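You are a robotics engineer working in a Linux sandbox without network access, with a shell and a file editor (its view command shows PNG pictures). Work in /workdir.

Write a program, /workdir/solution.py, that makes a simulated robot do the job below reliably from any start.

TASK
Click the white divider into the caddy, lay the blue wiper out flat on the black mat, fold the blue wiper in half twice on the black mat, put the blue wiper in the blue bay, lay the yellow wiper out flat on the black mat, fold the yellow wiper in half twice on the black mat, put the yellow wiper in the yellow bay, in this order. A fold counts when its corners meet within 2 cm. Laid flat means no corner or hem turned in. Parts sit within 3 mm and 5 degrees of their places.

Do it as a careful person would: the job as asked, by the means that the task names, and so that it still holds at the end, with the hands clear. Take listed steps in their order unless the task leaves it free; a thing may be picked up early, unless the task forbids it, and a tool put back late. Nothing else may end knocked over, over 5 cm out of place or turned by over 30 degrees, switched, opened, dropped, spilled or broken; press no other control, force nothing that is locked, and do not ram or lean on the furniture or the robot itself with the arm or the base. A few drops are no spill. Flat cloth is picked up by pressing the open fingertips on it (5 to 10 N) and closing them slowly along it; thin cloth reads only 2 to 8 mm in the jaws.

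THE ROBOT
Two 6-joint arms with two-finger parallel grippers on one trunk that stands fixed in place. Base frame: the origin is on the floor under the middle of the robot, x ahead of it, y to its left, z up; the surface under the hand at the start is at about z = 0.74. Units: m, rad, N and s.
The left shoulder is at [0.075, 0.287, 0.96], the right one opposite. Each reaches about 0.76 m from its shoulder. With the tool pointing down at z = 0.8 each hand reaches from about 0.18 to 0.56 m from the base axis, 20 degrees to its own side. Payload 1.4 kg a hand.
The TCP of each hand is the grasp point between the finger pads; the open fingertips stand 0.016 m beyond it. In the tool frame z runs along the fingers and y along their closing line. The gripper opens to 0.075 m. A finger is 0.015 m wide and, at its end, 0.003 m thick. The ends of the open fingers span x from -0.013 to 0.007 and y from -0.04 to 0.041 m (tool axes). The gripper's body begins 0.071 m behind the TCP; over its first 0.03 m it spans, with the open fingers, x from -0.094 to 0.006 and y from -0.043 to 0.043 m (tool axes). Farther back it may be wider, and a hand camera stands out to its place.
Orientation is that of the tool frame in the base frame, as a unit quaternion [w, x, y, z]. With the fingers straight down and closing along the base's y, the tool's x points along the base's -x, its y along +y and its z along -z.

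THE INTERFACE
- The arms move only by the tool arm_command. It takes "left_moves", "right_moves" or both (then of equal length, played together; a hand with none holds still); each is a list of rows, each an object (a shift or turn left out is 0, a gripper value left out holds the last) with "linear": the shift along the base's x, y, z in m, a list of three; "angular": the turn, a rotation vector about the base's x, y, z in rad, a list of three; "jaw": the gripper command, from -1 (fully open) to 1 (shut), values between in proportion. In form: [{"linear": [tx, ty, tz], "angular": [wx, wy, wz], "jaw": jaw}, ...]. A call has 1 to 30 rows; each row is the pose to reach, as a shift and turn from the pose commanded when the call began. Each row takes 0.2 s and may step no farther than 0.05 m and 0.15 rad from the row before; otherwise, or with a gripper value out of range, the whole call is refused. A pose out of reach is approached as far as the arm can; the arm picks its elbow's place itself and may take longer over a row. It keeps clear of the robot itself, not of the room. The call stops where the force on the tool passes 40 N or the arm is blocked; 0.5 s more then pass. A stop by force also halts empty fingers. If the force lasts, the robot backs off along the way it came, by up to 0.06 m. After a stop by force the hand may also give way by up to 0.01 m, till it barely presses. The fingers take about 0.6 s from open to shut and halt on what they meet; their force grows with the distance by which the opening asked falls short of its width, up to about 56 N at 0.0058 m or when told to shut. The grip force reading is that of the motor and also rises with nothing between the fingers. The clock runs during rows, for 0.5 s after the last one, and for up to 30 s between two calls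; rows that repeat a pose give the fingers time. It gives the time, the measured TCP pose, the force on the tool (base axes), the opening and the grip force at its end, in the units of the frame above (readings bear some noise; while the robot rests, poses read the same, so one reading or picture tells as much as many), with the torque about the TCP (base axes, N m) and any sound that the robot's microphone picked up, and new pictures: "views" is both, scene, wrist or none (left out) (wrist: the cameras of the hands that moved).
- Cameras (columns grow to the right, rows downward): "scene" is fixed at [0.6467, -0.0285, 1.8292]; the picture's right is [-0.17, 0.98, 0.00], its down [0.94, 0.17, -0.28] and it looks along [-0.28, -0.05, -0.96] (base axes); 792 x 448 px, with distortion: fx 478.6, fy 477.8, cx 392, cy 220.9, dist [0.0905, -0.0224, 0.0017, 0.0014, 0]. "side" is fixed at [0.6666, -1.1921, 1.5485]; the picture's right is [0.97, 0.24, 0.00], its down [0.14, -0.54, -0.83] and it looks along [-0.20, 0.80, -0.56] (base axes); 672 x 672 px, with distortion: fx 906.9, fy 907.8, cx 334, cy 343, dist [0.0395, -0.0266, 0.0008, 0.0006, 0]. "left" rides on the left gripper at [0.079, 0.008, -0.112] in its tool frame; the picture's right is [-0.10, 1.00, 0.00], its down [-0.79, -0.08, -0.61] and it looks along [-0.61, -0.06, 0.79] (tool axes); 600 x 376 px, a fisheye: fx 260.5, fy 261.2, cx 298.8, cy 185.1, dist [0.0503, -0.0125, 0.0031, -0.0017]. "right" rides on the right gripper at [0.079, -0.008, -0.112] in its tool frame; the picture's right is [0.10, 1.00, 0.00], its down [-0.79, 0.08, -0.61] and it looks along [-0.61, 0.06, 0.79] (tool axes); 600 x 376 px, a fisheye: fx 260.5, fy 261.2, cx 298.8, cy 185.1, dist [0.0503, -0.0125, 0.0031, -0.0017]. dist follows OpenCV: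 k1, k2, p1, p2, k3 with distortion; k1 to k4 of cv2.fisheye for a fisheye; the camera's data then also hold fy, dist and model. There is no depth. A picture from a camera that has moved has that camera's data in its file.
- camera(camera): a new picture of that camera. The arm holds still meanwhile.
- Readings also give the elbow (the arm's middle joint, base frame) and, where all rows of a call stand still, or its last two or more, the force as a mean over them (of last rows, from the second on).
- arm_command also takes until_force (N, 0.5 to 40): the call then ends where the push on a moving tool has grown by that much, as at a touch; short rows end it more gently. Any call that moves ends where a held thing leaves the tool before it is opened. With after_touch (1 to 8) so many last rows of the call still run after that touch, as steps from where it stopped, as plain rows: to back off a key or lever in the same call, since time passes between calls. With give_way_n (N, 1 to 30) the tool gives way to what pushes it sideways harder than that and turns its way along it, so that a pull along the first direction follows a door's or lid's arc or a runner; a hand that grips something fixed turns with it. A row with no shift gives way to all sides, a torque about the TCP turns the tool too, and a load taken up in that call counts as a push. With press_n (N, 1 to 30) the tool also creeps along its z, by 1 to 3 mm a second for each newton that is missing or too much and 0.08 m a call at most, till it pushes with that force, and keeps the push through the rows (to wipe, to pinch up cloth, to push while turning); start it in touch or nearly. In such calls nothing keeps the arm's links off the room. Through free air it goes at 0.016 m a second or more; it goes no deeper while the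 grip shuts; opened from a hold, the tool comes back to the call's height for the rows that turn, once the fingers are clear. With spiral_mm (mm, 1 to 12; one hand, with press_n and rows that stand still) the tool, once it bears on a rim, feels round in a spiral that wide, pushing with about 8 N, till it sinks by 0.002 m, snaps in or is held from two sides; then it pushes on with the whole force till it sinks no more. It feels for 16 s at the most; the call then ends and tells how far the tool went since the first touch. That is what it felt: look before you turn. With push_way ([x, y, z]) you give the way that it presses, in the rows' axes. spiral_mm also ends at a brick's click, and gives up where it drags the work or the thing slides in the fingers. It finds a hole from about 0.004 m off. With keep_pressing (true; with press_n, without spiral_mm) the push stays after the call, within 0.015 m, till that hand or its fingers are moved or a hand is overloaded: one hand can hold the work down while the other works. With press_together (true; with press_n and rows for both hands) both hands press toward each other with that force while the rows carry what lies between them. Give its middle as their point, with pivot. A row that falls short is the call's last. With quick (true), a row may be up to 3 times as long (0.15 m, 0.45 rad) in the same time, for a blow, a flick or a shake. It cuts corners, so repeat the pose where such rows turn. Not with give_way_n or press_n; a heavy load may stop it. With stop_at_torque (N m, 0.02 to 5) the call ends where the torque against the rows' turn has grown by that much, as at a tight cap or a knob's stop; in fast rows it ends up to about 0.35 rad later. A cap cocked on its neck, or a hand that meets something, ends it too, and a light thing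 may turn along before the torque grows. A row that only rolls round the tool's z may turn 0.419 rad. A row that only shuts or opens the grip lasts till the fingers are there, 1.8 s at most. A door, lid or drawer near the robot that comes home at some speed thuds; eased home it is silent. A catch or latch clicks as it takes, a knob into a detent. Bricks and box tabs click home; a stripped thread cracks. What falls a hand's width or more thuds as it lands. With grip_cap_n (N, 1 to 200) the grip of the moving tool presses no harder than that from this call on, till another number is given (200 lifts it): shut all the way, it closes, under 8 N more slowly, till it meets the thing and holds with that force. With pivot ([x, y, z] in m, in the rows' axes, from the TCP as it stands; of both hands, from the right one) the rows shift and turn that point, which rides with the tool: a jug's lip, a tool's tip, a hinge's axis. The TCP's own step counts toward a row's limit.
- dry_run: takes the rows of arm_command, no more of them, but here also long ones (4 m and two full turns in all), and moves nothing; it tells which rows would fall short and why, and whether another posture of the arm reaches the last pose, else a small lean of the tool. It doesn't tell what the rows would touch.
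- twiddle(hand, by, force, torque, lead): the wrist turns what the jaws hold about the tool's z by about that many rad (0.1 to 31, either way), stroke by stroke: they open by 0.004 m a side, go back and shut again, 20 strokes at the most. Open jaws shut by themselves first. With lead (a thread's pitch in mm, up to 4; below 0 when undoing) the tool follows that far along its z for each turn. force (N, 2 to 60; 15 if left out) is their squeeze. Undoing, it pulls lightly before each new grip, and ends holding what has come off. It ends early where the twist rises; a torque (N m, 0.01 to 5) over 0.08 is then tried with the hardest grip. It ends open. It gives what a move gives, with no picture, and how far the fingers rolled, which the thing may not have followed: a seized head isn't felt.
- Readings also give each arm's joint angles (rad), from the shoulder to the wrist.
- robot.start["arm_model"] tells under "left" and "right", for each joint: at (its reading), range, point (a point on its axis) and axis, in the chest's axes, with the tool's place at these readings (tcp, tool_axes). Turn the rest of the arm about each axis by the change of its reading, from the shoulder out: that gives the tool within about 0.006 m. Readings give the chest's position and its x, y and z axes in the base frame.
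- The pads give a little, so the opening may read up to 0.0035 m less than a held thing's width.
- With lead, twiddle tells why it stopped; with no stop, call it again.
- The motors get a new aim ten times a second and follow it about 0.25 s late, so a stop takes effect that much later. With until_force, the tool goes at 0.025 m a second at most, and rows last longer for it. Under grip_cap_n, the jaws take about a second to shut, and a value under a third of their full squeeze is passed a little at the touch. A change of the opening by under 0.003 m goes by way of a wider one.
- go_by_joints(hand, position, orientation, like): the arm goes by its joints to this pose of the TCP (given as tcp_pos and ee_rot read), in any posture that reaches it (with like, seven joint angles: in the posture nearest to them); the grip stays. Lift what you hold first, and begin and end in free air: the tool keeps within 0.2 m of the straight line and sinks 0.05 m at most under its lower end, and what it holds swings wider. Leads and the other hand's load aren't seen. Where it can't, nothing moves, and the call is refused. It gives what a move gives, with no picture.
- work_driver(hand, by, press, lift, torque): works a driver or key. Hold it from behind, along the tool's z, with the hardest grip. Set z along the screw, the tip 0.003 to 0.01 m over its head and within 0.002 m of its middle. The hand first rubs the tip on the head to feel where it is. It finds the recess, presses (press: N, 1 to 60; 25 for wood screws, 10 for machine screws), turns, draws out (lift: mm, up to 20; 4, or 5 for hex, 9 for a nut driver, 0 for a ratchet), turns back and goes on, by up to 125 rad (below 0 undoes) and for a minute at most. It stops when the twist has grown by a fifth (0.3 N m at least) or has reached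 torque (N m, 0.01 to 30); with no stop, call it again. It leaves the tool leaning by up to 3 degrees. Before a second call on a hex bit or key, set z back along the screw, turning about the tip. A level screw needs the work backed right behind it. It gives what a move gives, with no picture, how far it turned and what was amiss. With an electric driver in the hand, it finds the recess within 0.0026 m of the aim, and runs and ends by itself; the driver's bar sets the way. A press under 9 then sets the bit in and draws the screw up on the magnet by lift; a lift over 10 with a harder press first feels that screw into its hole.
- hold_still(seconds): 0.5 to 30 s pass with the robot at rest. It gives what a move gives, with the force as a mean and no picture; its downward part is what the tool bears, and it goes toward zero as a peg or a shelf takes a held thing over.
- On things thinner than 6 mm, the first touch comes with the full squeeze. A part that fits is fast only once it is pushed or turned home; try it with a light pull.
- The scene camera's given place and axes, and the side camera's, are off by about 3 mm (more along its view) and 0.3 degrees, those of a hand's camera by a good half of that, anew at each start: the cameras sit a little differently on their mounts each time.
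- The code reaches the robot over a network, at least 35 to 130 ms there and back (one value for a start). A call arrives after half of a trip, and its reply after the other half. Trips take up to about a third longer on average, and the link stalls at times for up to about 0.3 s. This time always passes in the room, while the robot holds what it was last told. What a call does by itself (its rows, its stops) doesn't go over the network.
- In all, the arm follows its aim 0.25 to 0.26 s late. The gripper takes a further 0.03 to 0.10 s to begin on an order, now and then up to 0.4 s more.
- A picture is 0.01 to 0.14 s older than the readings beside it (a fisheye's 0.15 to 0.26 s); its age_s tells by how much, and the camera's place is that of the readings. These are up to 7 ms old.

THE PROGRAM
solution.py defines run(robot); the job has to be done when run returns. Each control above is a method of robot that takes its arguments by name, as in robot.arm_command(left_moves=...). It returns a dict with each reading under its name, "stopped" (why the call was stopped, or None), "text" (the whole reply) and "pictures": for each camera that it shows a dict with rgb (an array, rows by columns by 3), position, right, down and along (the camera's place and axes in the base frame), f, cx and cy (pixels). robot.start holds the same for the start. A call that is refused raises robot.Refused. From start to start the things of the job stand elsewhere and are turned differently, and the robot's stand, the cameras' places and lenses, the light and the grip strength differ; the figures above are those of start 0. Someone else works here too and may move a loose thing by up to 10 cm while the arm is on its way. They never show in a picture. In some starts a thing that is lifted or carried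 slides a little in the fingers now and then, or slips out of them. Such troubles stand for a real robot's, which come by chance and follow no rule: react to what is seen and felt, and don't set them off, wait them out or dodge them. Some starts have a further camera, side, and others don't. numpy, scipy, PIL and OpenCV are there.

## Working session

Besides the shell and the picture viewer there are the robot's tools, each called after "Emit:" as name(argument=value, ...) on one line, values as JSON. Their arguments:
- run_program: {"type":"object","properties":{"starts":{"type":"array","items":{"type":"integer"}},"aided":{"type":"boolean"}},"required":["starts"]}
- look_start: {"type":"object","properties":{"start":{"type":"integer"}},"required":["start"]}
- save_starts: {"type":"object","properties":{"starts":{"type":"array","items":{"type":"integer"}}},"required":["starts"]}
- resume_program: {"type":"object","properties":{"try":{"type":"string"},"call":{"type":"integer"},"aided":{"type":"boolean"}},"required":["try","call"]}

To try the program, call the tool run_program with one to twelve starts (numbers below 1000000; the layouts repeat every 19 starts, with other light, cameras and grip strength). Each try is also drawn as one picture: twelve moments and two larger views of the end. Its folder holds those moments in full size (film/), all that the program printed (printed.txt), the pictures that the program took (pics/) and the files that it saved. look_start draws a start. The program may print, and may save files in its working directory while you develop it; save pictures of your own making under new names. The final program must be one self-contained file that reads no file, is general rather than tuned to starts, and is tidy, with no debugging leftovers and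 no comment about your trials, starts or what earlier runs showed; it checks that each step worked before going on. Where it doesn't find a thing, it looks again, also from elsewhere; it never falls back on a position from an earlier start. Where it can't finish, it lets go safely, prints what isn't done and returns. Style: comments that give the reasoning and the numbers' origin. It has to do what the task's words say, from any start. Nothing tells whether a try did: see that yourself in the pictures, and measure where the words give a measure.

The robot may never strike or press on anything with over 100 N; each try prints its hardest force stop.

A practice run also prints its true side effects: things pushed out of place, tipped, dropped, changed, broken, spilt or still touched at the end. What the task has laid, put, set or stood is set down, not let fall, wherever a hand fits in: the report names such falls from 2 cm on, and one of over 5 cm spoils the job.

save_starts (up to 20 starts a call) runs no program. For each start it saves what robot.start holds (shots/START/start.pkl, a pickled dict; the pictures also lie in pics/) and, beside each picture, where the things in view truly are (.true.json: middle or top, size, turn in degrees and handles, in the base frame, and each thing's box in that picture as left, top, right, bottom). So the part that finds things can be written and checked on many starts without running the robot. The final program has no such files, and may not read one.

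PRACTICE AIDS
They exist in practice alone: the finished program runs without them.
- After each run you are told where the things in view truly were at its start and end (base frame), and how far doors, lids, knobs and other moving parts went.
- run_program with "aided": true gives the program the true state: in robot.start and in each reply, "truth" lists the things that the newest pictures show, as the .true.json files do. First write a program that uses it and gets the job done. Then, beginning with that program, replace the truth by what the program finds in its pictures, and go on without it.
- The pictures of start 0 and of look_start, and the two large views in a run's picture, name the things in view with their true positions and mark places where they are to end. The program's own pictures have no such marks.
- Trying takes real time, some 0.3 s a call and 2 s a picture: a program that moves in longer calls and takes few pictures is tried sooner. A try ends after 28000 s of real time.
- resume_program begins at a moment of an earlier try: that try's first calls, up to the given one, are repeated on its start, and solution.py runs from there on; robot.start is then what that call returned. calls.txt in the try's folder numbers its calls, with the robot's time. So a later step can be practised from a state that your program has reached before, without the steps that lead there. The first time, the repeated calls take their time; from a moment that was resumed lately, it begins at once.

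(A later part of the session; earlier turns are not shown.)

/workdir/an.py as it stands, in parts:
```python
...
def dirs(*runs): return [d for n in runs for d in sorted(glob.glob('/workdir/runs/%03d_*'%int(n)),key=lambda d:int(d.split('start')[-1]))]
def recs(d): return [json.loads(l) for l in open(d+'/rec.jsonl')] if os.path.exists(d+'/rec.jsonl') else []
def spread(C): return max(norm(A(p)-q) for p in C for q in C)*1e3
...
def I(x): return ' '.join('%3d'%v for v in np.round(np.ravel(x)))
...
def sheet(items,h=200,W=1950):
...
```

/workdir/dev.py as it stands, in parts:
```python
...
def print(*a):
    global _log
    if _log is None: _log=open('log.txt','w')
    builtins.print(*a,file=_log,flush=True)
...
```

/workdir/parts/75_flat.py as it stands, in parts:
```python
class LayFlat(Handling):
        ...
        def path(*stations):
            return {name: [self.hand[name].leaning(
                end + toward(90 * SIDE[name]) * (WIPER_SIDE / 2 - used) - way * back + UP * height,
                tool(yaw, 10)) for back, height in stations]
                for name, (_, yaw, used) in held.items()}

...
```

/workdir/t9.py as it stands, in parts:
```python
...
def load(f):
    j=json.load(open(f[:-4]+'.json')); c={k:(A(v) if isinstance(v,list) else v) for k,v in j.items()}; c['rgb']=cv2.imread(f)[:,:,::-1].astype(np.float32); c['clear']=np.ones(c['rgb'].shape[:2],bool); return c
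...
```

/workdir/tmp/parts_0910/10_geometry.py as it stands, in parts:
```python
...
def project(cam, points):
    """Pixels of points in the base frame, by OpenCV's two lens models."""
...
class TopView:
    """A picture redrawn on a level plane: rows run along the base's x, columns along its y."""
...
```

View /workdir/tmp/a.png

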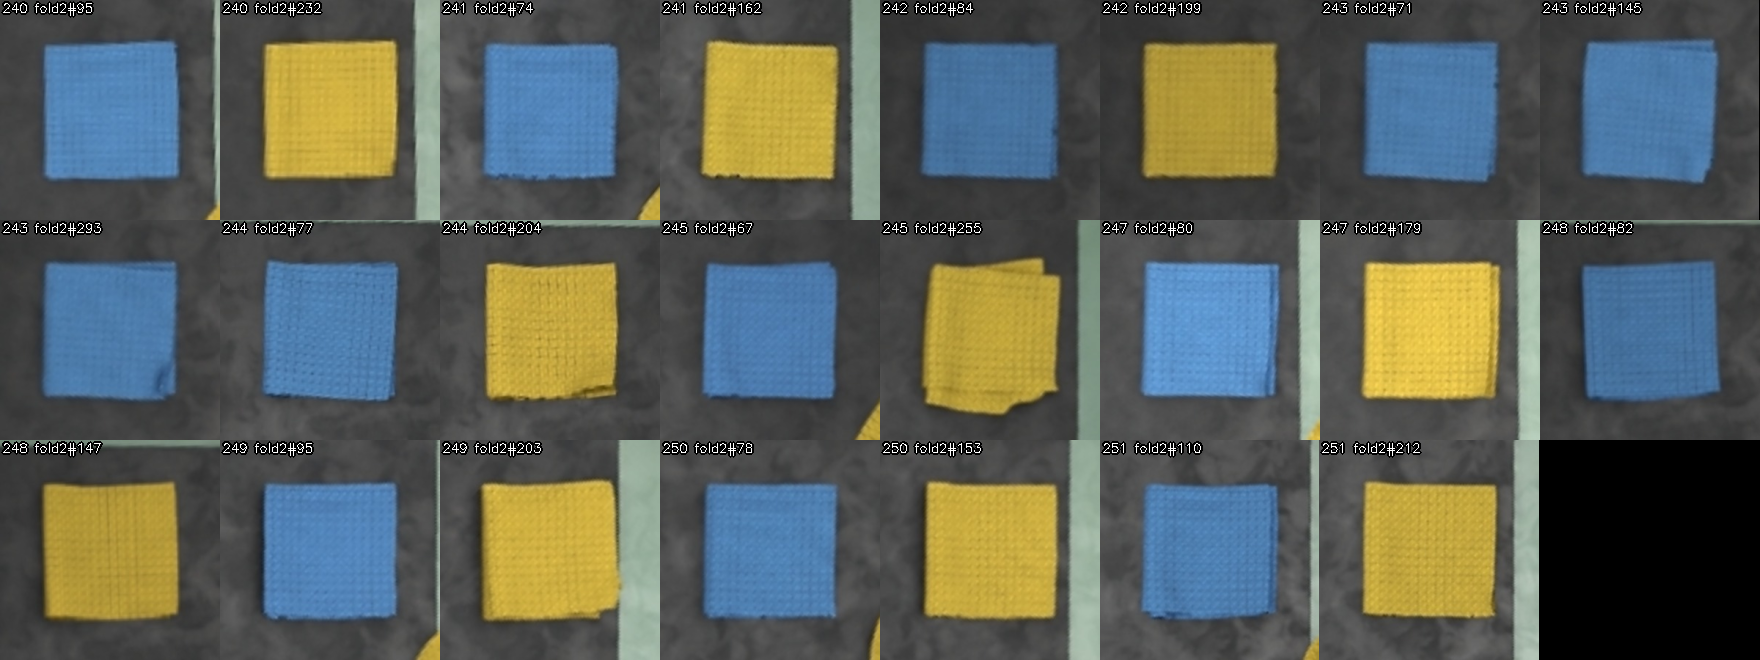

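```bash
cd /workdir; python3 - <<'E'
import an,numpy as np
for d in an.dirs(294):
    for r in an.recs(d):
        if r['l']=='fold2': print(d.split('start')[-1],r['col'][0],r['call'],round(r['share'],3),an.I(np.array(r['sides'])*1e3),'|',an.I(np.array(r['blunt'])*1e3),'|',round(r['wav']*1e3,1))
E
ls runs/294_start249 runs/294_start249/pics | tr '\n' ' '; grep -n -A40 "REC.* flat" runs/294_start249/log.txt | tail -45 | cut -c1-210
```

```text
240 b 95 0.271 146 147 150 146 |  19  18  17  17 | 2.0
240 y 232 0.258 145 139 148 144 |  15  18  18  15 | 1.5
241 b 74 0.263 146 142 146 148 |  18  20  15  18 | 2.9
241 y 162 0.254 145 143 141 144 |  16  20  15  17 | 2.7
242 b 84 0.268 145 147 148 146 |  17  18  18  17 | 1.1
242 y 199 0.253 143 146 142 142 |  16  19  17  16 | 2.2
243 b 71 0.268 145 144 156 146 |  20  17  26  17 | 1.6
243 b 145 0.272 146 143 159 147 |  19  17  26  20 | 3.1
243 b 293 0.269 146 146 155 147 |  19  18  24  18 | 1.9
244 b 77 0.263 144 144 152 146 |  15  15  20  18 | 2.1
244 y 204 0.254 147 139 145 141 |  16  16  13  17 | 4.9
245 b 67 0.259 143 144 151 145 |  15  17  16  21 | 2.2
245 y 255 0.274 147 146 147 137 |  20  19  25  40 | 18.6
247 b 80 0.264 147 146 145 148 |  15  16  16  14 | 1.8
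247 y 179 0.266 146 144 147 147 |  17  18  14  20 | 2.1
248 b 82 0.266 146 146 146 145 |  16  17  18  15 | 3.4
248 y 147 0.263 147 144 146 145 |  17  16  20  16 | 3.6
249 b 95 0.265 147 146 146 147 |  15  20  18  18 | 2.4
249 y 203 0.266 148 152 148 144 |  15  16  20  20 | 2.5
250 b 78 0.261 148 143 145 144 |  19  20  13  14 | 1.3
250 y 153 0.255 145 142 144 142 |  18  17  17  17 | 2.6
251 b 110 0.263 147 147 142 146 |  17  23  13  18 | 3.0
251 y 212 0.255 144 140 144 144 |  18  17  15  14 | 0.9
runs/294_start249: calls.txt film film.png k001_blue_see.pkl k002_blue_see.pkl k003_blue_see.pkl k004_blue_see.pkl k005_blue_see.pkl k006_blue_see.pkl k007_blue_see.pkl k008_blue_flat.pkl k016_blue_fold2.pkl k017_blue_stow.pkl k022_blue_stow.pkl k023_yellow_see.pkl k024_yellow_see.pkl k025_yellow_see.pkl k026_yellow_see.pkl k027_yellow_see.pkl k028_yellow_see.pkl k029_yellow_see.pkl k030_yellow_see.pkl k031_yellow_see.pkl k032_yellow_see.pkl k033_yellow_flat.pkl k041_yellow_fold2.pkl k042_yellow_stow.pkl k047_yellow_stow.pkl log.txt p001.jpg p002.jpg p003.jpg p004.jpg p005.jpg p006.jpg p007.jpg p008.jpg p016.jpg p017.jpg p018.jpg p019.jpg p020.jpg p022.jpg p023.jpg p024.jpg p025.jpg p026.jpg p027.jpg p028.jpg p029.jpg p030.jpg p031.jpg p032.jpg p033.jpg p041.jpg p042.jpg p043.jpg p044.jpg p045.jpg p047.jpg pics printed.txt rec.jsonl solution.py  runs/294_start249/pics: 000_left.json 000_left.png 000_right.json 000_right.png 000_scene.json 000_scene.png 000_side.json 000_side.png 001_scene.json 001_scene.png 002_scene.json 002_scene.png 003_scene.json 003_scene.png 004_scene.json 004_scene.png 005_right.json 005_right.png 007_right.json 007_right.png 010_right.json 010_right.png 011_right.json 011_right.png 018_right.json 018_right.png 019_scene.json 019_scene.png 020_scene.json 020_scene.png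 021_right.json 021_right.png 023_right.json 023_right.png 026_right.json 026_right.png 027_right.json 027_right.png 028_right.json 028_right.png 030_right.json 030_right.png 031_right.json 031_right.png 032_right.json 032_right.png 034_right.json 034_right.png 040_right.json 040_right.png 042_scene.json 042_scene.png 043_left.json 043_left.png 043_right.json 043_right.png 057_scene.json 057_scene.png 058_left.json 058_left.png 058_right.json 058_right.png 064_scene.json 064_scene.png 065_left.json 065_left.png 065_right.json 065_right.png 073_scene.json 073_scene.png 074_left.json 074_left.png 074_right.json 074_right.png 080_scene.json 080_scene.png 081_left.json 081_left.png 081_right.json 081_right.png 090_scene.json 090_scene.png 091_left.json 091_left.png 091_right.json 091_right.png 097_scene.json 097_scene.png 098_scene.json 098_scene.png 099_left.json 099_left.png 099_right.json 099_right.png 107_left.json 107_left.png 107_right.json 107_right.png 111_scene.json 111_scene.png 113_right.json 113_right.png 117_scene.json 117_scene.png 118_scene.json 118_scene.png 119_left.json 119_left.png 123_right.json 123_right.png 128_right.json 128_right.png 134_right.json 134_right.png 136_right.json 136_right.png 137_right.json 137_right.png 141_scene.json 141_scene.png 142_scene.json 142_scene.png 143_left.json 143_left.png 152_scene.json 152_scene.png 153_left.json 153_left.png 153_right.json 153_right.png 163_scene.json 163_scene.png 164_left.json 164_left.png 164_right.json 164_right.png 169_scene.json 169_scene.png 170_left.json 170_left.png 170_right.json 170_right.png 175_scene.json 175_scene.png 176_left.json 176_left.png 176_right.json 176_right.png 181_scene.json 181_scene.png 182_left.json 182_left.png 182_right.json 182_right.png 190_scene.json 190_scene.png 191_left.json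 191_left.png 191_right.json 191_right.png 199_scene.json 199_scene.png 200_left.json 200_left.png 200_right.json 200_right.png 205_scene.json 205_scene.png 206_left.json 206_left.png 206_right.json 206_right.png 211_scene.json 211_scene.png 212_scene.json 212_scene.png 213_left.json 213_left.png 213_right.json 213_right.png 220_left.json 220_left.png 220_right.json 220_right.png 224_scene.json 224_scene.png 226_right.json 226_right.png 230_scene.json 230_scene.png 231_scene.json 231_scene.png 232_left.json 232_left.png 236_right.json 236_right.png 240_right.json 240_right.png 246_right.json 246_right.png 248_right.json 248_right.png 249_right.json 249_right.png 253_scene.json 253_scene.png 190-#97 a>/take/touch/travel/glide t313(+9.4) | l [0.4133, -0.0397, 0.8305] F[-2.87, 1.61, -0.05] gap 75.2 g0
191-   look l [-2.8 -1.1 -2.8] [0.5 6.1 1.8] change [ 0.1 -0.   0.1] [-0.4  0.8 -0.2] sd 1.6
192-TEST still 0.0 0.16
--
350:REC 33 flat
351-#187 e/pinch/touch/travel/glide t568(+6.7) | l [0.4404, 0.0869, 0.8331] F[-1.74, 0.84, 0.1] gap 39.7 g0 | r [0.4369, -0.1807, 0.8243] F[1.41, 0.18, -0.16] gap 39.6 g0
352-   look l [-3.2 -0.8 -2.5] [ 1.7  4.3 -0.3] change [-0.  -0.  -0.1] [-0.1 -0.3  0.6] sd 1.7
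353-TEST still 0.0 0.0
354-   look r [ 0.3 -4.3  4. ] [ 0.6 13.8  4.3] change [-0.  -0.   0.1] [-0.6 -0.1 -0.1] sd 1.2
355-TEST still 0.0 0.0
356-#188 y/double/pinch/touch/glide t570(+2.1) | l [0.4447, 0.0788, 0.7667] F[0.6, -0.4, 0.5] gap 39.7 g0 | r [0.4367, -0.1822, 0.7645] F[-1.4, -0.4, 1.0] gap 39.6 g0
357-#189 ly/double/pinch/touch/stay t572(+1.8) | l [0.4445, 0.0789, 0.7606] F[-1.0, 1.31, 6.28] gap 39.7 g0 | r [0.4361, -0.1809, 0.7571] F[-1.07, -0.76, 6.51] gap 39.6 g0
358-REC 34 pinching_l
359-REC 35 pinching_r
360-#190 d_neatly/double/pinch/stay t579(+6.9) | l [0.4457, 0.0783, 0.7604] F[0.08, 0.25, 8.92] gap 3.0 g7 | r [0.4387, -0.1794, 0.7566] F[-1.22, -0.94, 8.69] gap 2.9 g10
361-#191 /double/pinch/tighten/stay t580(+1.4) | l [0.4462, 0.0782, 0.7604] F[0.47, 0.15, 9.05] gap 2.1 g38 | r [0.4392, -0.1789, 0.7566] F[-0.85, -1.24, 9.19] gap 2.2 g42
362-#192 d_neatly/double/rise/glide t582(+1.4) | l [0.4448, 0.0781, 0.8134] F[-0.6, 1.0, -1.4] gap 1.8 g38 | r [0.4372, -0.1817, 0.8109] F[-0.5, 0.0, -2.6] gap 2.1 g42
363-#193 _neatly/double/carry/glide t586(+4.8) | l [0.6012, 0.0843, 0.9059] F[1.26, -1.39, -0.32] gap 1.8 g38 | r [0.6048, -0.1858, 0.9024] F[-3.96, 0.52, -0.61] gap 2.1 g42
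364-REC 36 hung1
365-#194 _neatly/double/carry/glide t592(+5.8) | l [0.3596, 0.0846, 0.7661] F[1.8, -1.78, -0.61] gap 1.8 g38 | r [0.3608, -0.1853, 0.7622] F[2.12, 1.03, -0.63] gap 2.1 g42
366-   look l [-3.3 -0.6 -2.5] [ 0.4  2.9 -0. ] change [-0.1  0.  -0. ] [-0.2 -0.7 -0. ] sd 1.9
367-   look r [ 0.5 -4.5  4. ] [ 1.3 14.1  4.3] change [ 0.  -0.1 -0. ] [0.1 0.4 0.2] sd 1.0
368-#195 _neatly/double/let_go/stay t593(+1.2) | l [0.3565, 0.0871, 0.7659] F[0.08, -0.31, -0.51] gap 34.7 g0
369-#196 y/double/let_go/rise/glide t594(+1.0) | l [0.3556, 0.0875, 0.8151] F[1.6, -1.7, -1.4] gap 34.7 g0
370-#197 y/double/park/travel/glide t601(+6.3) | l [0.1078, 0.5511, 0.9496] F[-0.17, -0.15, 0.17] gap 34.7 g0
371-TEST strip 0.48 [139. 309. 135. 255.] [15. 24. 31. 18.]
372-REC 37 aim
373-REC 38 fold1
374-#198 d_neatly/swing/carry/glide t607(+6.7) | r [0.4276, 0.014, 0.7997] F[-3.0, -4.7, 1.1] gap 2.2 g42
375-#199 d_neatly/swing/carry/glide t608(+1.0) | r [0.4277, 0.0141, 0.7999] F[-1.4, -2.81, 0.03] gap 2.2 g42
376-   look r [ 0.5 -1.1  3. ] [-2.4 17.9  3.1] change [-0.1  0.  -0.1] [ 0.1 -1.6 -0.6] sd 5.5
377-TEST shift [-10.  20.   0.]
378-REC 39 swung
379-#200 d_neatly/swing/carry/glide t612(+3.8) | r [0.3435, 0.0696, 0.7643] F[0.99, 0.26, -0.54] gap 2.2 g43
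380-REC 40 down
381-#201 da>/fold_neatly/swing/stay t614(+1.6) | r [0.3433, 0.0702, 0.7646] F[-0.41, -2.05, 0.42] gap 24.4 g0
382-#202 eatly/swing/withdraw/glide t616(+1.7) | r [0.3004, 0.0738, 0.8166] F[0.6, 4.1, -1.9] gap 24.4 g0
383-#203 overview/park/travel/glide t622(+6.4) | r [0.1193, -0.5619, 0.9436] F[-0.94, 2.31, -0.63] gap 24.4 g0
384-REC 41 fold2
385-Done: lay out and fold the yellow wiper
386-REC 42 stow
387-TEST stage 16 [0.     0.     0.0025]
388-#205 a>/take/touch/travel/glide t632(+9.9) | l [0.4135, 0.003, 0.8325] F[-2.45, 1.14, 0.26] gap 74.6 g0
389-   look l [-2.8 -1.4 -2.8] [0.6 6.  2.4] change [ 0.1 -0.1  0. ] [-0.2  0.5  0.2] sd 2.0
390-TEST still 0.0 0.15
```

```bash
cd /workdir; python3 an.py show 294 249y,246b 'see|flat' 170
```

```text
09:37:35
```

View /workdir/tmp/a.png

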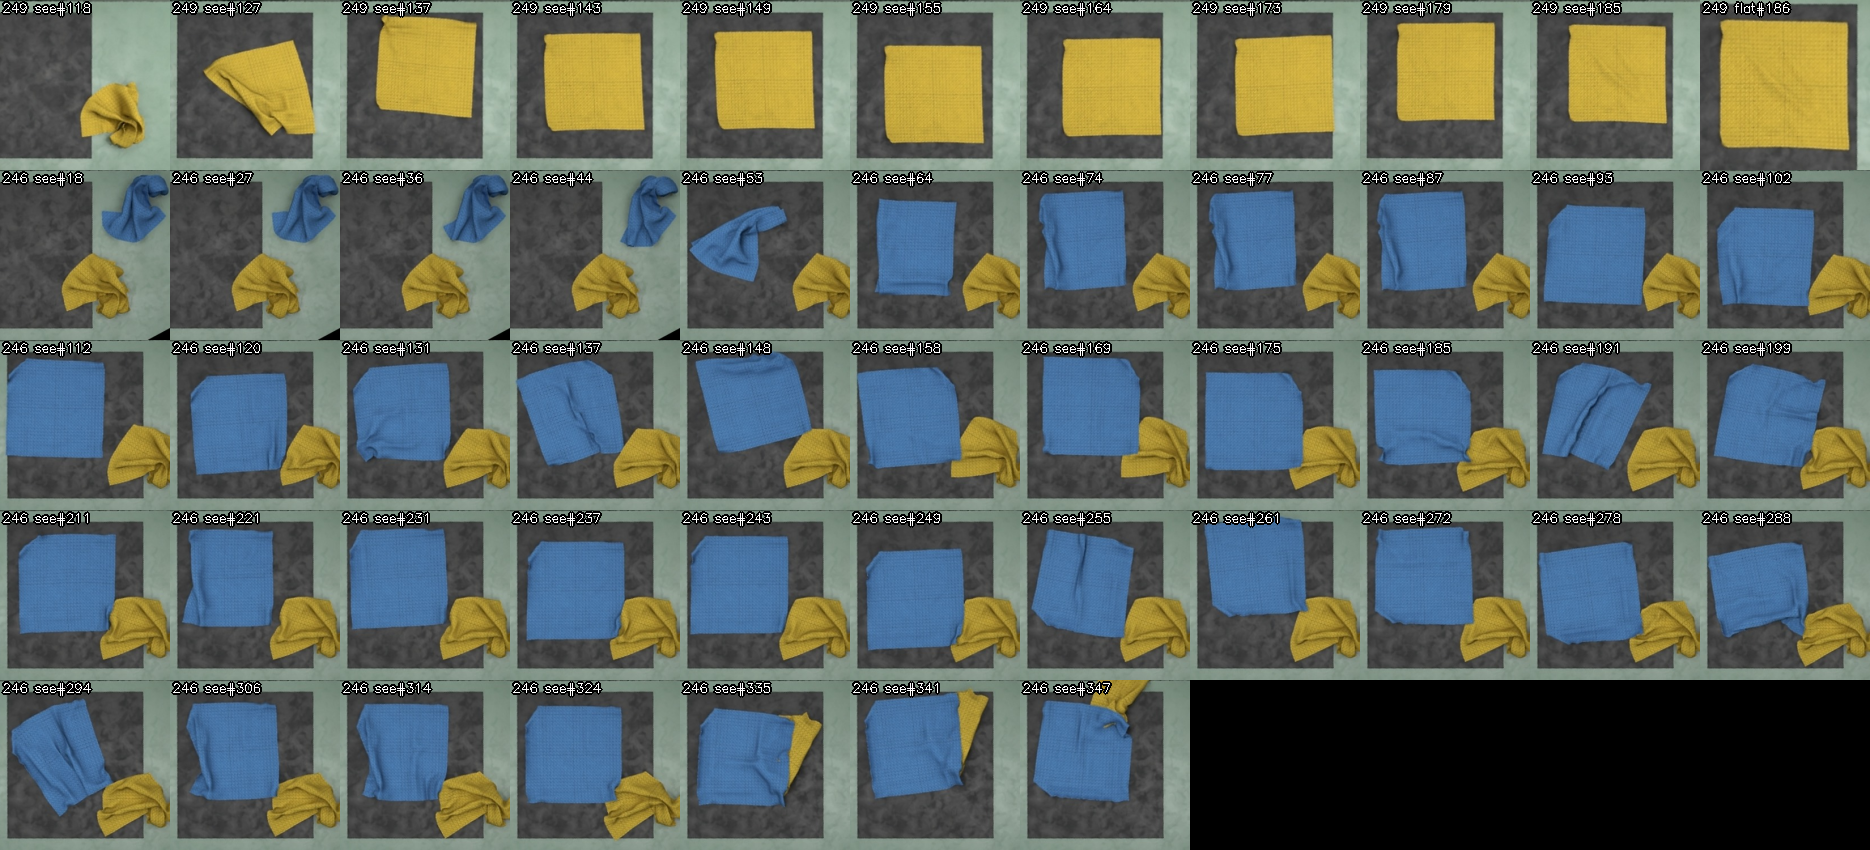

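```bash
cd /workdir; cat > tmp/strips.py <<'E'
import sys; sys.path.insert(0,'/workdir')
import an,dev,json,glob,cv2,numpy as np,re
A=np.array
def cam(f):
    c={k:A(v) if isinstance(v,list) else v for k,v in json.load(open(f[:-3]+'json')).items()}; c['rgb']=cv2.imread(f)[...,::-1].astype(np.float32); return c
it=[]
for d in an.dirs(*sys.argv[1].split(',')):
    fs=sorted(glob.glob(d+'/pics/*.png'))
    for i,f in enumerate(fs):
        # scene picture that follows a left+right pair by 4 calls and precedes a right picture
        n=int(f.split('/')[-1][:3])
        if f.endswith('scene.png') and d+'/pics/%03d_left.png'%(n-4) in fs and d+'/pics/%03d_right.png'%(n-4) in fs and any(d+'/pics/%03d_right.png'%(n+k) in fs for k in (1,2,3)) and not any(d+'/pics/%03d_left.png'%(n+k) in fs for k in (1,2,3)):
            m=A([0.43,-0.04,0.745]); v=dev.TopView(cam(f),m-[.13,.2,0],m+[.13,.2,0],0.746,0.001); it.append((np.clip(v.rgb,0,255).astype(np.uint8)[...,::-1].copy(),d.split('start')[-1]+' %d'%n))
an.sheet(it,200)
E
python3 tmp/strips.py 294; rm -f log.txt
```

```text
Traceback (most recent call last):
  File "/workdir/tmp/strips.py", line 13, in <module>
    m=A([0.43,-0.04,0.745]); v=dev.TopView(cam(f),m-[.13,.2,0],m+[.13,.2,0],0.746,0.001); it.append((np.clip(v.rgb,0,255).astype(np.uint8)[...,::-1].copy(),d.split('start')[-1]+' %d'%n))
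                               ~~~~~~~~~~~^^^^^^^^^^^^^^^^^^^^^^^^^^^^^^^^^^^^^^^^^^^^^^
  File "/workdir/parts/10_geometry.py", line 115, in __init__
    self.seen = sample(cam["clear"].astype(np.float32), pixels) > 0.99
                       ~~~^^^^^^^^^
KeyError: 'clear'
```

View /workdir/tmp/a.png

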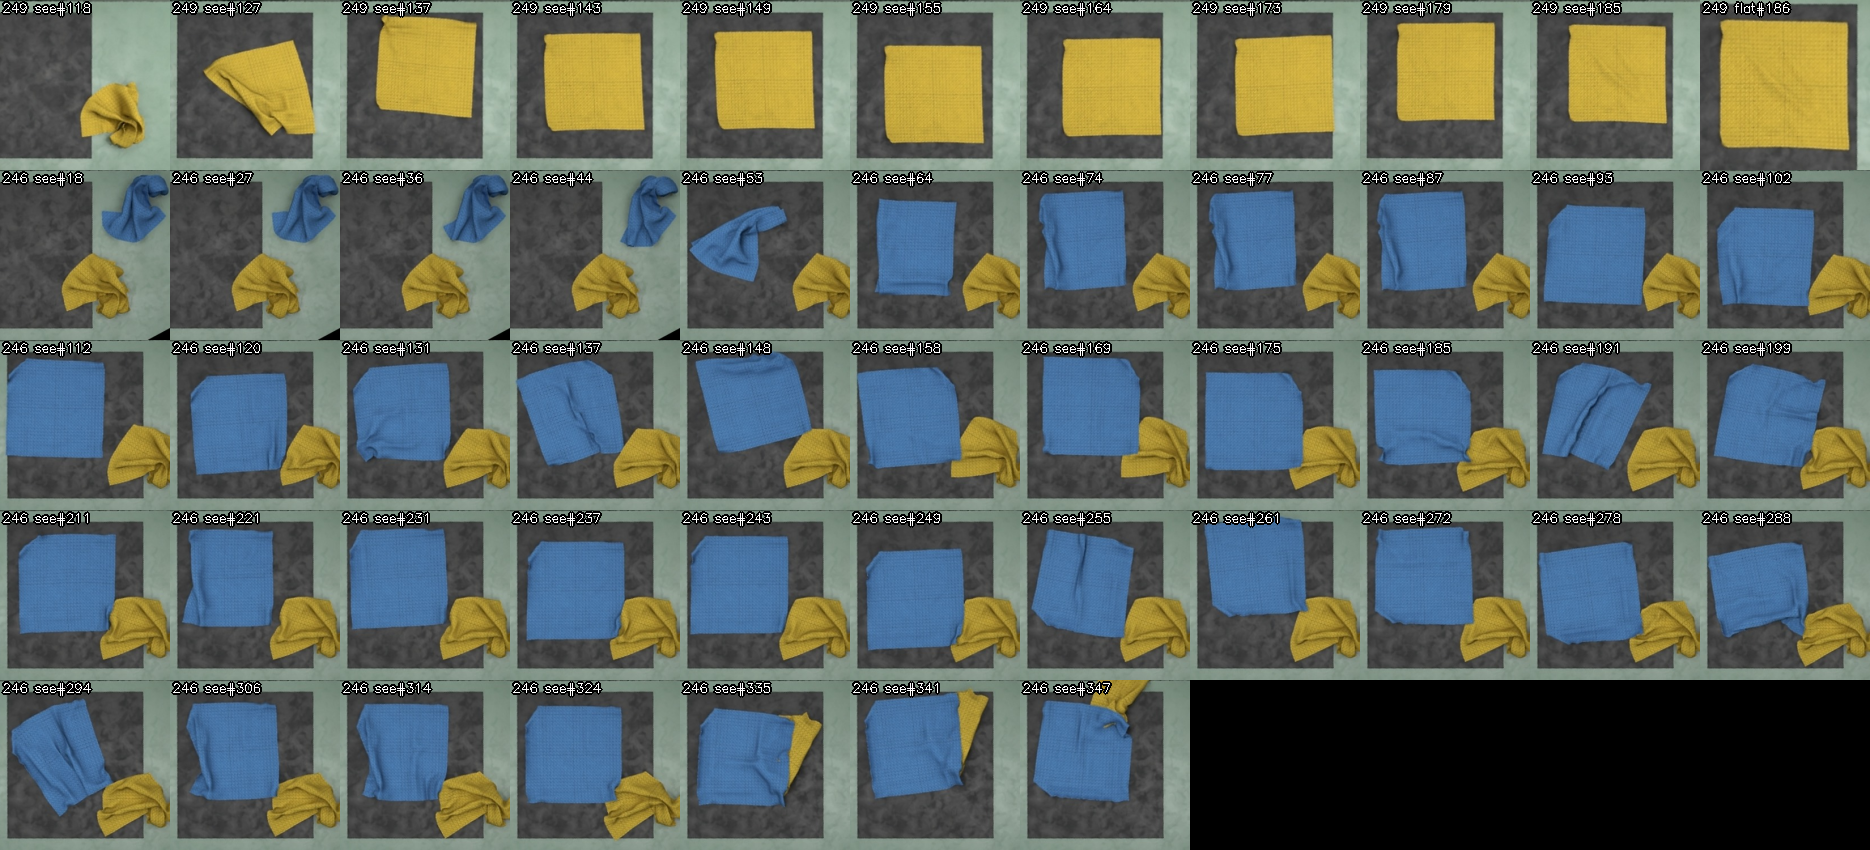

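```bash
cd /workdir; sed -i "s/astype(np.float32); return c/astype(np.float32); c['clear']=np.ones(c['rgb'].shape[:2],bool); return c/" tmp/strips.py; python3 tmp/strips.py 294; rm -f log.txt
```

```text
(no output)
```

View /workdir/tmp/a.png

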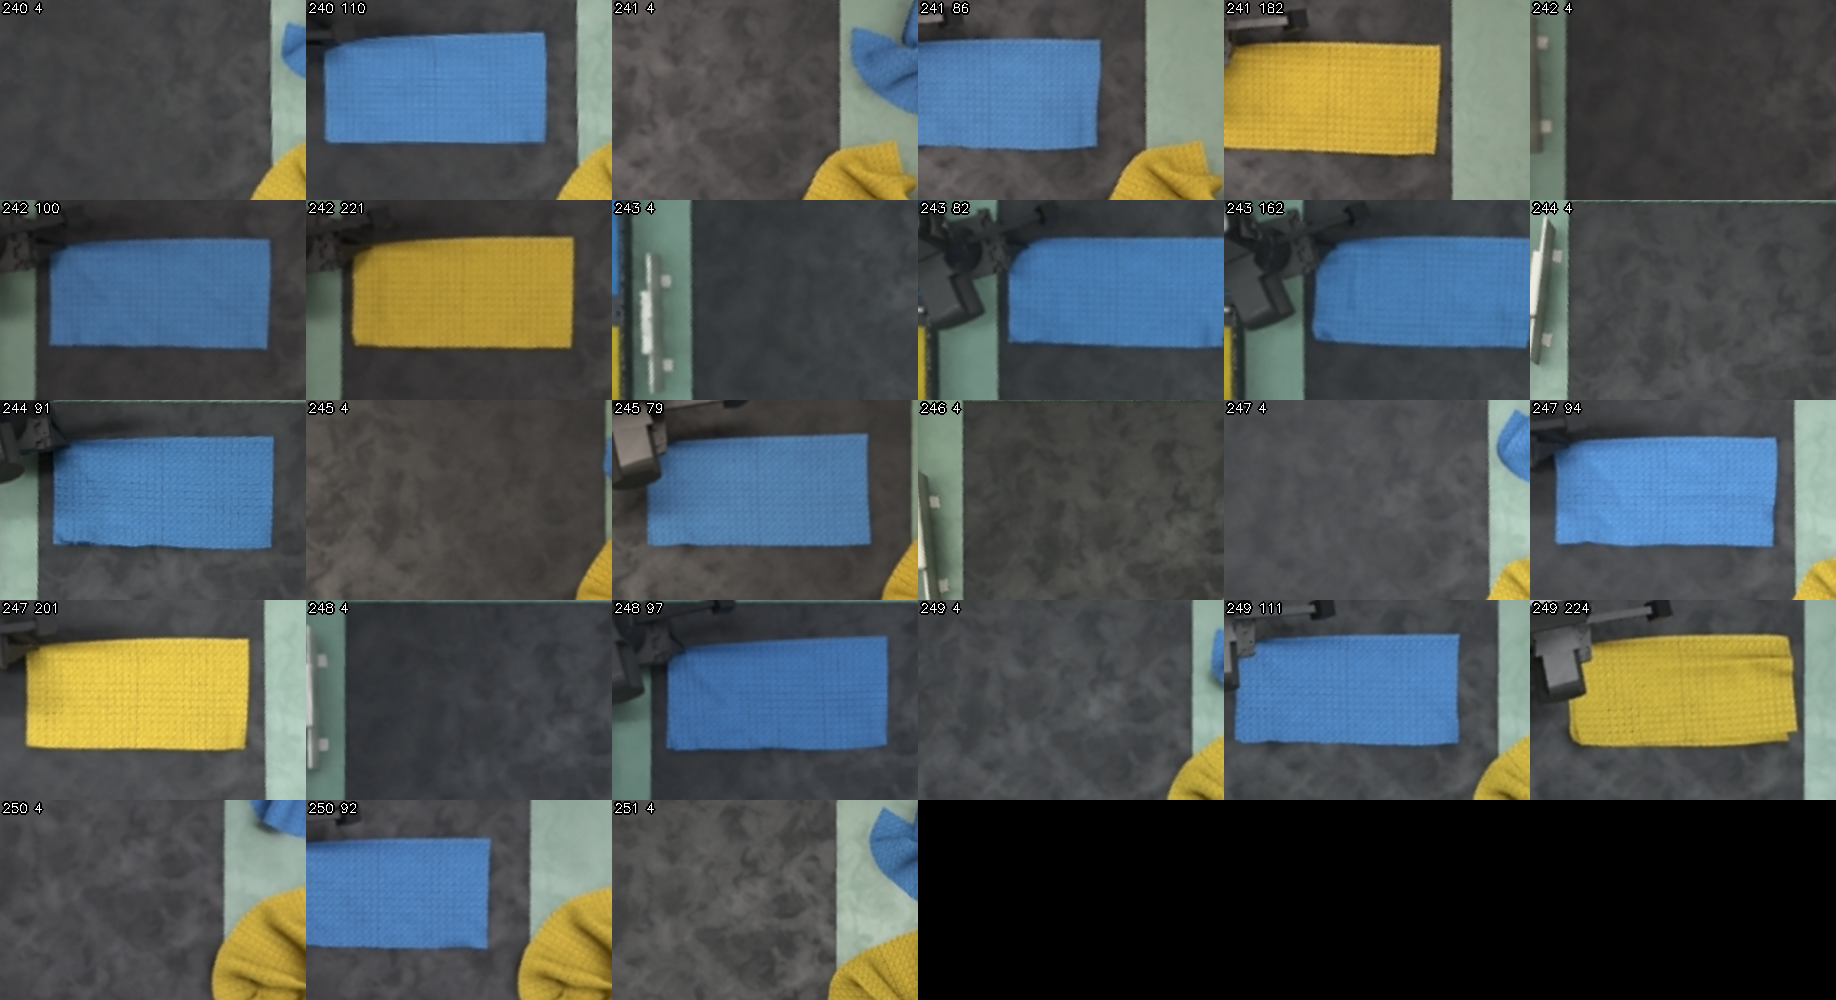

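```bash
cd /workdir; python3 - <<'E'
import an,numpy as np
A=np.array
rows=[]
for d in an.dirs(*range(245,294)):
    R=an.recs(d)
    for i,r in enumerate(R):
        if r['l']=='fold2' and 'C' in r:
            st=[an.spread(q['C']) for q in R[i+1:i+9] if q['l']=='stow' and q['col']==r['col']]
            rows.append((an.spread(r['C']),an.spread(A(r['C'])[:,:2]),d.split('/')[-1].replace('start','')+r['col'][0],r,st))
rows.sort(key=lambda x:-x[0]); print(len(rows))
for s,s2,n,r,st in rows:
    if s>15.5 or max(r['sides'])>0.1525 or r['blunt'][2]>0.025 or r['wav']>0.0045: print('%-9s %2.0f %2.0f'%(n,s,s2),round(r['share'],3),an.I(A(r['sides'])*1e3),'|',an.I(A(r['blunt'])*1e3),'|',round(r['wav']*1e3,1),'|',an.I(st[1:]))
print(np.percentile([x[0] for x in rows],[10,25,50,75,90]))
E
```

```text
147
249_150b  262 262 0.462 266 141 255 146 |  15  19  15  14 | 11.9 | 
278_206y  70 67 0.285 146 168 124 148 |  19  16  26  34 | 20.6 | 
273_191b  61 61 0.293 145 104 165 149 |  15  13  15  24 | 51.9 | 
264_166b  61 61 0.275 139 163 138 139 |  19  15  31  20 | 16.0 |  65  67
278_198y  57 57 0.277 145 158 145 137 |  18  17  16  16 | 18.4 | 
278_201b  56 55 0.29 151 166 128 143 |  16  19  13  32 | 23.7 | 
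279_213b  56 56 0.273 144 159 166 135 |  16  17  68  16 | 19.4 |  57
278_197b  51 49 0.295 148 154 168 150 |  18  15  57  41 | 19.5 | 
265_182b  50 50 0.296 149 178 147 144 |  20  19  17  18 | 13.9 |  45  45  45  44
279_219y  49 49 0.27 148 162 144 140 |  17  17  52  24 | 19.1 | 
278_203b  47 46 0.285 145 161 138 138 |  21  13  12  32 | 22.0 | 
273_192b  47 47 0.274 145 145 165 147 |  20  17  18  15 | 4.4 | 
279_213y  47 47 0.262 143 142 146 142 |  16  15  17  21 | 15.8 | 
273_189b  46 25 0.259 148 146 145 140 |  18  20  16  27 | 3.7 |  26
278_201b  44 43 0.288 153 166 131 145 |  17  17  13  37 | 18.1 | 
278_206y  44 43 0.281 144 167 128 141 |  24  21  15  22 | 21.5 | 
264_168y  42 42 0.265 143 150 142 141 |  17  20  17  15 | 7.2 |  42  48
278_197b  42 42 0.278 146 162 151 138 |  19  28  40  15 | 6.6 | 
278_200b  41 41 0.279 157 157 132 143 |  18  19  13  15 | 14.8 | 
278_202y  41 40 0.282 147 161 139 140 |  19  17  20  16 | 14.4 | 
265_174y  39 39 0.268 145 153 147 145 |  16  17  39  19 | 2.0 |  38  69
279_219b  38 38 0.274 145 160 163 135 |  24  20  50  15 | 20.8 |  38  43
278_198y  38 37 0.268 148 152 147 140 |  18  22  41  15 | 5.9 | 
273_187y  37 37 0.265 143 147 152 146 |  16  17  15  29 | 4.2 |  37  38  39  39
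279_216y  37 37 0.25 141 142 147 130 |  15  17  18  22 | 11.6 | 
278_197b  37 35 0.273 147 159 145 136 |  16  22  11  15 | 10.0 | 
279_212y  36 36 0.268 145 152 148 141 |  18  19  41  17 | 5.6 | 
273_187y  35 34 0.287 147 158 151 138 |  16  17  13  26 | 8.1 | 
279_218y  35 34 0.256 142 149 151 138 |  15  15  20  24 | 5.3 | 
279_212b  34 33 0.273 144 147 159 140 |  15  15  35  13 | 4.8 |  36  36
245_150b  34 34 0.268 159 141 141 139 |  19  13  18  14 | 6.7 | 
279_215b  34 33 0.26 148 153 142 150 |  17  18  19  24 | 8.8 |  36
279_209b  34 33 0.279 146 156 144 135 |  18  17  13  13 | 19.8 |  37
264_167b  34 33 0.275 147 161 144 147 |  15  17  37  24 | 5.2 |  35  35
289_223b  33 28 0.267 148 145 148 147 |  18  17  19  22 | 1.3 |  29
289_236b  33 33 0.284 146 153 154 153 |  18  18  24  46 | 11.8 |  37
264_165b  32 28 0.266 147 147 152 143 |  15  21  36  17 | 2.0 |  33  52
278_205b  31 31 0.28 145 160 150 144 |  18  16  18  32 | 4.0 | 
265_179b  31 30 0.272 146 145 150 143 |  17  14  40  15 | 9.5 |  30  27
264_170y  31 31 0.267 144 159 147 141 |  17  19  42  22 | 2.4 |  30  38
289_228b  31 30 0.264 148 145 146 145 |  17  19  15  20 | 2.1 |  27
246_150b  30 30 0.262 162 143 139 140 |  13  13  30  18 | 3.2 | 
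257_150b  29 27 0.22 130 152 122 142 |  17  30  23  14 | 5.3 | 
264_161y  29 27 0.263 142 145 156 137 |  17  15  31  24 | 4.2 |  33  42
278_195b  29 29 0.271 147 160 148 138 |  16  17  17  26 | 3.8 | 
278_195b  28 28 0.269 147 148 157 144 |  17  19  24  30 | 3.3 | 
273_185y  28 28 0.266 144 159 146 147 |  18  23  30  15 | 2.7 | 
278_200b  27 24 0.268 146 149 159 142 |  16  18  32  26 | 3.1 | 
264_167y  27 27 0.271 150 155 146 144 |  20  18  28  26 | 3.2 |  26  32  31  32
264_170b  27 25 0.265 146 151 142 145 |  13  17  34  19 | 2.6 |  27  29
264_163b  27 26 0.274 145 157 143 144 |  19  16  13  19 | 3.4 |  26  21
289_233b  27 24 0.265 144 144 155 145 |  15  16  17  30 | 1.5 | 
247_150b  27 23 0.261 158 147 131 142 |  16  15  24  14 | 2.4 | 
265_178y  26 26 0.266 139 146 155 144 |  16  13  29  15 | 3.7 |  28  34
264_164y  26 26 0.258 144 155 140 139 |  20  17  34  23 | 3.1 |  24  25
278_205b  26 26 0.276 148 155 145 141 |  17  18  22  34 | 7.3 | 
278_200b  26 26 0.261 139 149 156 144 |  16  22  35  35 | 4.5 | 
278_205b  26 25 0.28 147 158 148 142 |  18  18  30  26 | 4.7 | 
248_150b  26 25 0.253 150 137 141 141 |  15  15  13  16 | 3.7 | 
273_185y  25 24 0.261 143 146 150 146 |  20  19  20  29 | 2.7 |  24
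278_207b  25 25 0.274 141 160 151 143 |  15  15  33  22 | 2.7 | 
250_150b  25 21 0.255 138 156 134 145 |  14  19  22  15 | 5.0 | 
273_189b  25 25 0.268 143 155 153 144 |  16  15  34  29 | 2.7 | 
279_216b  25 23 0.267 144 150 149 148 |  17  17  35  28 | 1.6 |  24
264_160b  24 19 0.266 146 149 145 145 |  19  22  22  15 | 3.9 |  23  30
278_195b  24 23 0.263 146 149 153 144 |  20  22  30  18 | 4.7 | 
273_196y  24 17 0.263 144 151 144 145 |  17  20  17  26 | 2.5 |  24  28  22
279_211y  23 22 0.254 144 146 142 141 |  15  13  29  17 | 2.2 |  21
265_183b  23 19 0.269 147 149 148 146 |  20  20  30  18 | 1.9 |  21  25
278_201b  23 14 0.272 149 144 162 146 |  15  15  13  32 | 2.8 | 
264_163y  22 19 0.265 144 150 149 145 |  18  20  18  17 | 1.7 |  22  28
278_198b  22 16 0.263 146 146 147 145 |  16  18  15  16 | 2.1 |  19
265_175b  22 21 0.265 144 149 146 145 |  18  15  18  15 | 1.3 |  22  41
273_189y  21 13 0.257 144 143 148 142 |  15  17  17  22 | 1.7 |  21  19  21  21
264_161b  21 21 0.266 147 147 148 147 |  17  18  17  15 | 1.8 |  20  30
265_176b  21 21 0.273 145 152 152 148 |  16  20  26  19 | 2.3 |  20  34
279_208y  21 15 0.273 144 149 156 144 |  16  20  17  26 | 3.8 | 
265_174b  21 11 0.272 145 147 155 147 |  17  17  16  26 | 1.6 |  21  30
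278_203b  21 18 0.268 145 151 150 145 |  15  18  13  13 | 1.9 |  21
281_191b  20 13 0.26 144 143 150 145 |  15  18  24  13 | 2.5 | 
278_207y  20 13 0.267 145 148 149 143 |  16  18  19  15 | 2.7 |  18
278_206b  20 15 0.27 146 151 145 145 |  15  18  26  15 | 2.4 |  17
264_165y  20 14 0.259 144 146 144 144 |  17  18  19  17 | 1.6 |  20  31
265_177b  19 19 0.263 145 147 142 145 |  17  17  22  14 | 2.0 |  18  45
264_169y  19 12 0.261 145 150 148 139 |  18  22  17  16 | 3.2 |  23  26
264_168b  19 18 0.268 146 152 143 144 |  18  18  17  16 | 1.9 |  19  20
273_192b  19 15 0.26 144 141 147 146 |  14  20  18  19 | 1.9 |  21  18
279_210b  18 17 0.266 145 153 143 141 |  15  18  23  15 | 2.7 |  19
273_184b  18  8 0.263 148 144 145 147 |  19  19  17  19 | 1.6 |  19
265_172y  18 14 0.262 141 144 152 145 |  16  18  15  20 | 1.3 |  14  28
273_184y  18 14 0.257 143 147 144 142 |  18  20  18  17 | 1.8 |  17
273_196b  18 17 0.263 145 148 153 142 |  14  16  13  23 | 4.4 |  12
289_224y  18 13 0.25 142 143 146 143 |  15  16  20  17 | 2.8 | 
279_208b  17 15 0.273 148 154 144 146 |  18  21  22  20 | 1.6 |  14
278_204y  17 17 0.267 142 151 149 142 |  15  19  15  22 | 2.3 |  10
278_207b  17 15 0.268 144 151 149 147 |  16  19  15  14 | 1.9 |  16
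265_173y  17 14 0.258 142 148 149 141 |  17  18  20  16 | 2.2 |  16  58
261_150b  17 17 0.263 145 149 144 143 |  16  17  23  15 | 1.6 |  17  27
273_186b  17 17 0.267 144 154 145 144 |  16  17  28  19 | 2.1 |  15
273_185b  17 14 0.265 147 150 149 144 |  18  20  22  24 | 3.2 |  16
265_183y  17 17 0.263 144 150 148 141 |  17  17  23  16 | 1.2 |  16  20
289_229y  17 16 0.258 144 143 145 143 |  17  18  22  17 | 1.8 |  12
260_150b  16 16 0.264 144 146 151 143 |  13  17  16  13 | 2.7 |  17 104 104 104
265_181b  16 12 0.263 147 146 146 148 |  20  19  22  16 | 3.1 |  20  21  35
265_180b  16 15 0.272 146 150 152 147 |  16  18  22  18 | 2.0 |  14  29
259_150b  16 16 0.263 144 147 145 145 |  17  17  17  17 | 2.9 | 
279_218b  16 16 0.269 144 149 151 145 |  17  17  18  24 | 1.8 |   9
265_177y  14 14 0.268 143 151 152 142 |  17  18  27  20 | 1.6 |  14  22
289_220b  14 12 0.272 147 147 157 146 |  18  19  18  29 | 1.6 |  11
273_188y  14 13 0.257 143 141 153 142 |  17  24  17  22 | 3.9 |  16  13
289_229b  14 10 0.271 145 145 154 147 |  20  18  17  24 | 2.4 |  15
[12.18168762 14.94983221 21.40093456 31.44811317 44.31478171]
```

```bash
cd /workdir; python3 - <<'E'
import an,io,contextlib,re
for n in range(255,295):
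    b=io.StringIO()
    for d in an.dirs(n):
        s=int(d.split('start')[-1])
        if s%19 in (16,17,18) and len(an.dirs(n))>3:
            o=''
            for l in open(d+'/log.txt'):
                if l.startswith('TEST quad'):
                    v=[float(x) for x in re.findall(r'-?[\d.]+',l)]; o+='(%d)'%(v[0]*100) if v[0]<0.85 else '(k%d b%d)'%(285-min(v[1:5]),max(v[5:9]))
                elif l.startswith('TEST smooth'): o+=''.join(re.findall(r'\d',l.split(']')[0]))
                elif l.startswith(('TEST hang','TEST tow l','TEST tow r','TEST swivel','TEST fetch')): o+=l[5].upper()
                elif l.startswith('TEST iron'): o+='I'
                elif l.startswith('Laying'): o+='!'
                elif re.match(r'REC \d+ flat',l): o+=' // '
            print(n,s,'L%d'%(s%19),o[:330])
E
```

```text
264 168 L16 (30)T(41)H(k7 b22)30(k1 b24)21(k1 b21)20(k2 b20) // (35)T(53)H(k12 b48)21(k11 b50)30(k5 b48)30(k4 b50)219(k6 b48)30(k3 b49)219(k5 b46)21(k6 b48)309(k5 b43)21(k6 b46)20(k8 b45)20(k7 b44) // 
264 169 L17 (27)T(38)H(k10 b26)30(k2 b22)21(k1 b20)20(k0 b19)20(k0 b20) // (30)T(76)S(76)H(k13 b22)30(k3 b19)21(k5 b19)20(k2 b19)20(k4 b19) // 
264 170 L18 (28)T(42)H(k31 b34)30(k16 b31)21(k12 b33)21(k8 b24)20(k22 b18)30(k3 b24) // (30)T(53)H(62)H(82)H(k14 b41)30(k5 b45)21(k3 b46)30(k3 b48)219(k2 b20)20(k2 b19) // 
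273 187 L16 (30)T(42)H(k25 b18)30(k4 b18)20(k2 b17)21(k6 b18)20(k7 b17) // (35)T(60)H(k10 b46)21(k5 b48)30(k1 b48)30(k1 b46)219(k1 b48)30(k0 b46)219(k0 b48)30(k2 b48)219(k1 b48)30(k2 b48)20(k6 b46)31(k4 b48) // (32)H(78)H(k14 b39)30(k4 b26)21(k5 b26)21(k7 b28)30(k4 b26)20(k8 b26) // 
273 188 L17 (27)H!(27)H(k4 b18)30(k1 b17)20(k3 b18) // (30)T(61)H!(61)H(79)H(81)S(79)H(k8 b22)30(k4 b19)20(k7 b25)30(k3 b18)21(k2 b20)20(k9 b24) // 
273 189 L18 (28)T(42)H(k7 b18)30(k2 b18)20(k3 b17)21(k2 b17)20(k6 b17) // (35)H(50)H(k101 b59)T(k115 b130)H(k20 b35)30(k20 b32)21(k9 b34)30(k13 b21)21(k6 b28)30(k6 b24)21(k9 b34)20(k11 b28)31(k11 b28) // (31)H(35)H(73)H(k11 b30)30(k4 b30)21(k5 b28)30(k2 b28)219(k2 b30)30(k1 b30)21(k1 b28)20(k7 b30) // 
278 206 L16 (30)T!(30)T(41)H(k5 b36)30(k1 b38)21(k4 b32)21(k4 b34)30(k-1 b26)20(k4 b28)30(k1 b26) // (35)T(48)H(k5 b44)21(k4 b44)30(k1 b48)30(k2 b46)219(k4 b45)30(k1 b48)219(k5 b48)30(k2 b48)219(k5 b48)30(k1 b46)20(k6 b46) // (41)H(50)H(55)H(k10 b29)30(k5 b28)21(k5 b28)21(k5 b28)309(k4 b24)30(k3 b22)20(k15 b22)21(k14 b20) // 
278 207 L17 (27)H!(28)H(k13 b18)30(k6 b16)20(k7 b17) // (47)H(57)H(k12 b28)30(k7 b18)20(k6 b18) // (30)T(50)H(65)H(k15 b24)30(k7 b22)20(k11 b18)21(k11 b20)30(k7 b19) // 
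279 208 L18 (27)T(48)H(k9 b18)30(k4 b19)20(k7 b18)21(k5 b19) // (30)T(57)H(69)H(k12 b53)H(k19 b20)30(k7 b24)20(k11 b22)21(k5 b24) // 
289 226 L17 (28)H(76)H(82)H!(68)H(k8 b19)30(k1 b20)S(k4 b26)30(k4 b26)21(k1 b26)30(k2 b26)21(k-1 b26) // (30)T(64)H(78)H(k15 b17)30(k1 b17)S(k5 b17)30(k2 b19) // 
289 227 L18 (28)T(46)H(k17 b20)30(k1 b16)S(k8 b16)30(k7 b17)21(k2 b15) // (31)T(42)H(75)H(k11 b22)30(k5 b22)S(k5 b20)30(k5 b20)21(k7 b20) // 
294 244 L16 (31)T(42)H(k8 b32)30(k2 b28)S(k2 b17)30(k0 b18) // (35)T(52)H(k8 b50)21(k3 b50)S(k7 b50)30(k4 b50)21(k5 b48)I(k11 b48)I(k12 b49)I(k10 b48)I(k11 b48)20(k3 b50) // 
294 245 L17 (27)H(k10 b28)30(k9 b24)S(k5 b15)30(k5 b16) // (31)T(65)H(79)H(k12 b24)30(k11 b35)S(k11 b39)30(k12 b35)I(k9 b40)I(k9 b50)H(k13 b50)H(k18 b34)30(k15 b30)I(k14 b34)30(k18 b34)21(k16 b28)I(k14 b34)I(k20 b28)I(k20 b25)20(k16 b28) // (33)H(42)H(42)H(60)H(58)H(k25 b21)21(k19 b26)30(k23 b19)21(k17 b26)I(k19 b24)I(k19 b24)30(k32 b28)H(k
294 246 L18 (28)T!(29)T!(27)T!(27)T(40)H(76)H(84)H!(84)H(k42 b32)21(k11 b70)H!(k41 b59)H(k18 b77)T(k34 b75)H(k33 b64)S(k53 b85)H(k37 b58)H(k37 b39)H(k34 b30)21(k35 b26)H(k64 b36)S(81)T(k38 b59)H(k36 b57)H(k36 b20)H(k31 b30)21(k11 b47)30(k13 b49)21(k16 b62)S(k27 b36)30(k23 b62)H(k27 b40)21(k34 b26)H(80)S(76)H(k37 b19)H!(84)H(k45 b28)H(k41 b3
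```

```bash
cd /workdir; cat > tmp/irons.py <<'E'
import sys; sys.path.insert(0,'/workdir')
import an,dev,json,glob,cv2,numpy as np,re
A=np.array
def cam(f):
    c={k:A(v) if isinstance(v,list) else v for k,v in json.load(open(f[:-3]+'json')).items()}; return c
it=[]
for d in an.dirs(sys.argv[1]):
    s=d.split('start')[-1]
    if sys.argv[2]!='all' and s not in sys.argv[2].split(','): continue
    calls=[l for l in open(d+'/calls.txt')]
    arm=[int(l.split()[0].rstrip(':')) for l in calls if 'arm_command' in l]
    R={r['i']:r for r in an.recs(d)}; last=None; k=0; want=None
    for l in open(d+'/log.txt'):
        if l.startswith('REC'): last=R[int(l.split()[1])]
        if l.startswith('TEST iron'): want=(int(l.split()[2]),l.split()[3],last)
        if l.startswith('#'):
            n=arm[k]; k+=1
            if want:
                h='left' if want[0] in (2,3) else 'right'
                fs=glob.glob(d+'/pics/%03d_%s.png'%(n,h))
                if fs:
                    c=cam(fs[0]); x,y=dev.project(c,A(want[2]['Q'][want[0]])); im=cv2.getRectSubPix(cv2.imread(fs[0]),(130,110),(float(x),float(y))); it.append((cv2.resize(np.clip(im*1.25,0,255).astype(np.uint8),None,fx=2,fy=2,interpolation=cv2.INTER_CUBIC),'%s I%d t%s @%d'%(s,want[0],want[1],n))); want=None
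an.sheet(it,200)
E
head -5 runs/294_start244/calls.txt | cut -c1-150; python3 tmp/irons.py 294 all; rm -f log.txt
```

```text
1 4.8 s arm_command
2 5.9 s camera
3 11.1 s camera
4 14.3 s camera
5 23.2 s arm_command
```

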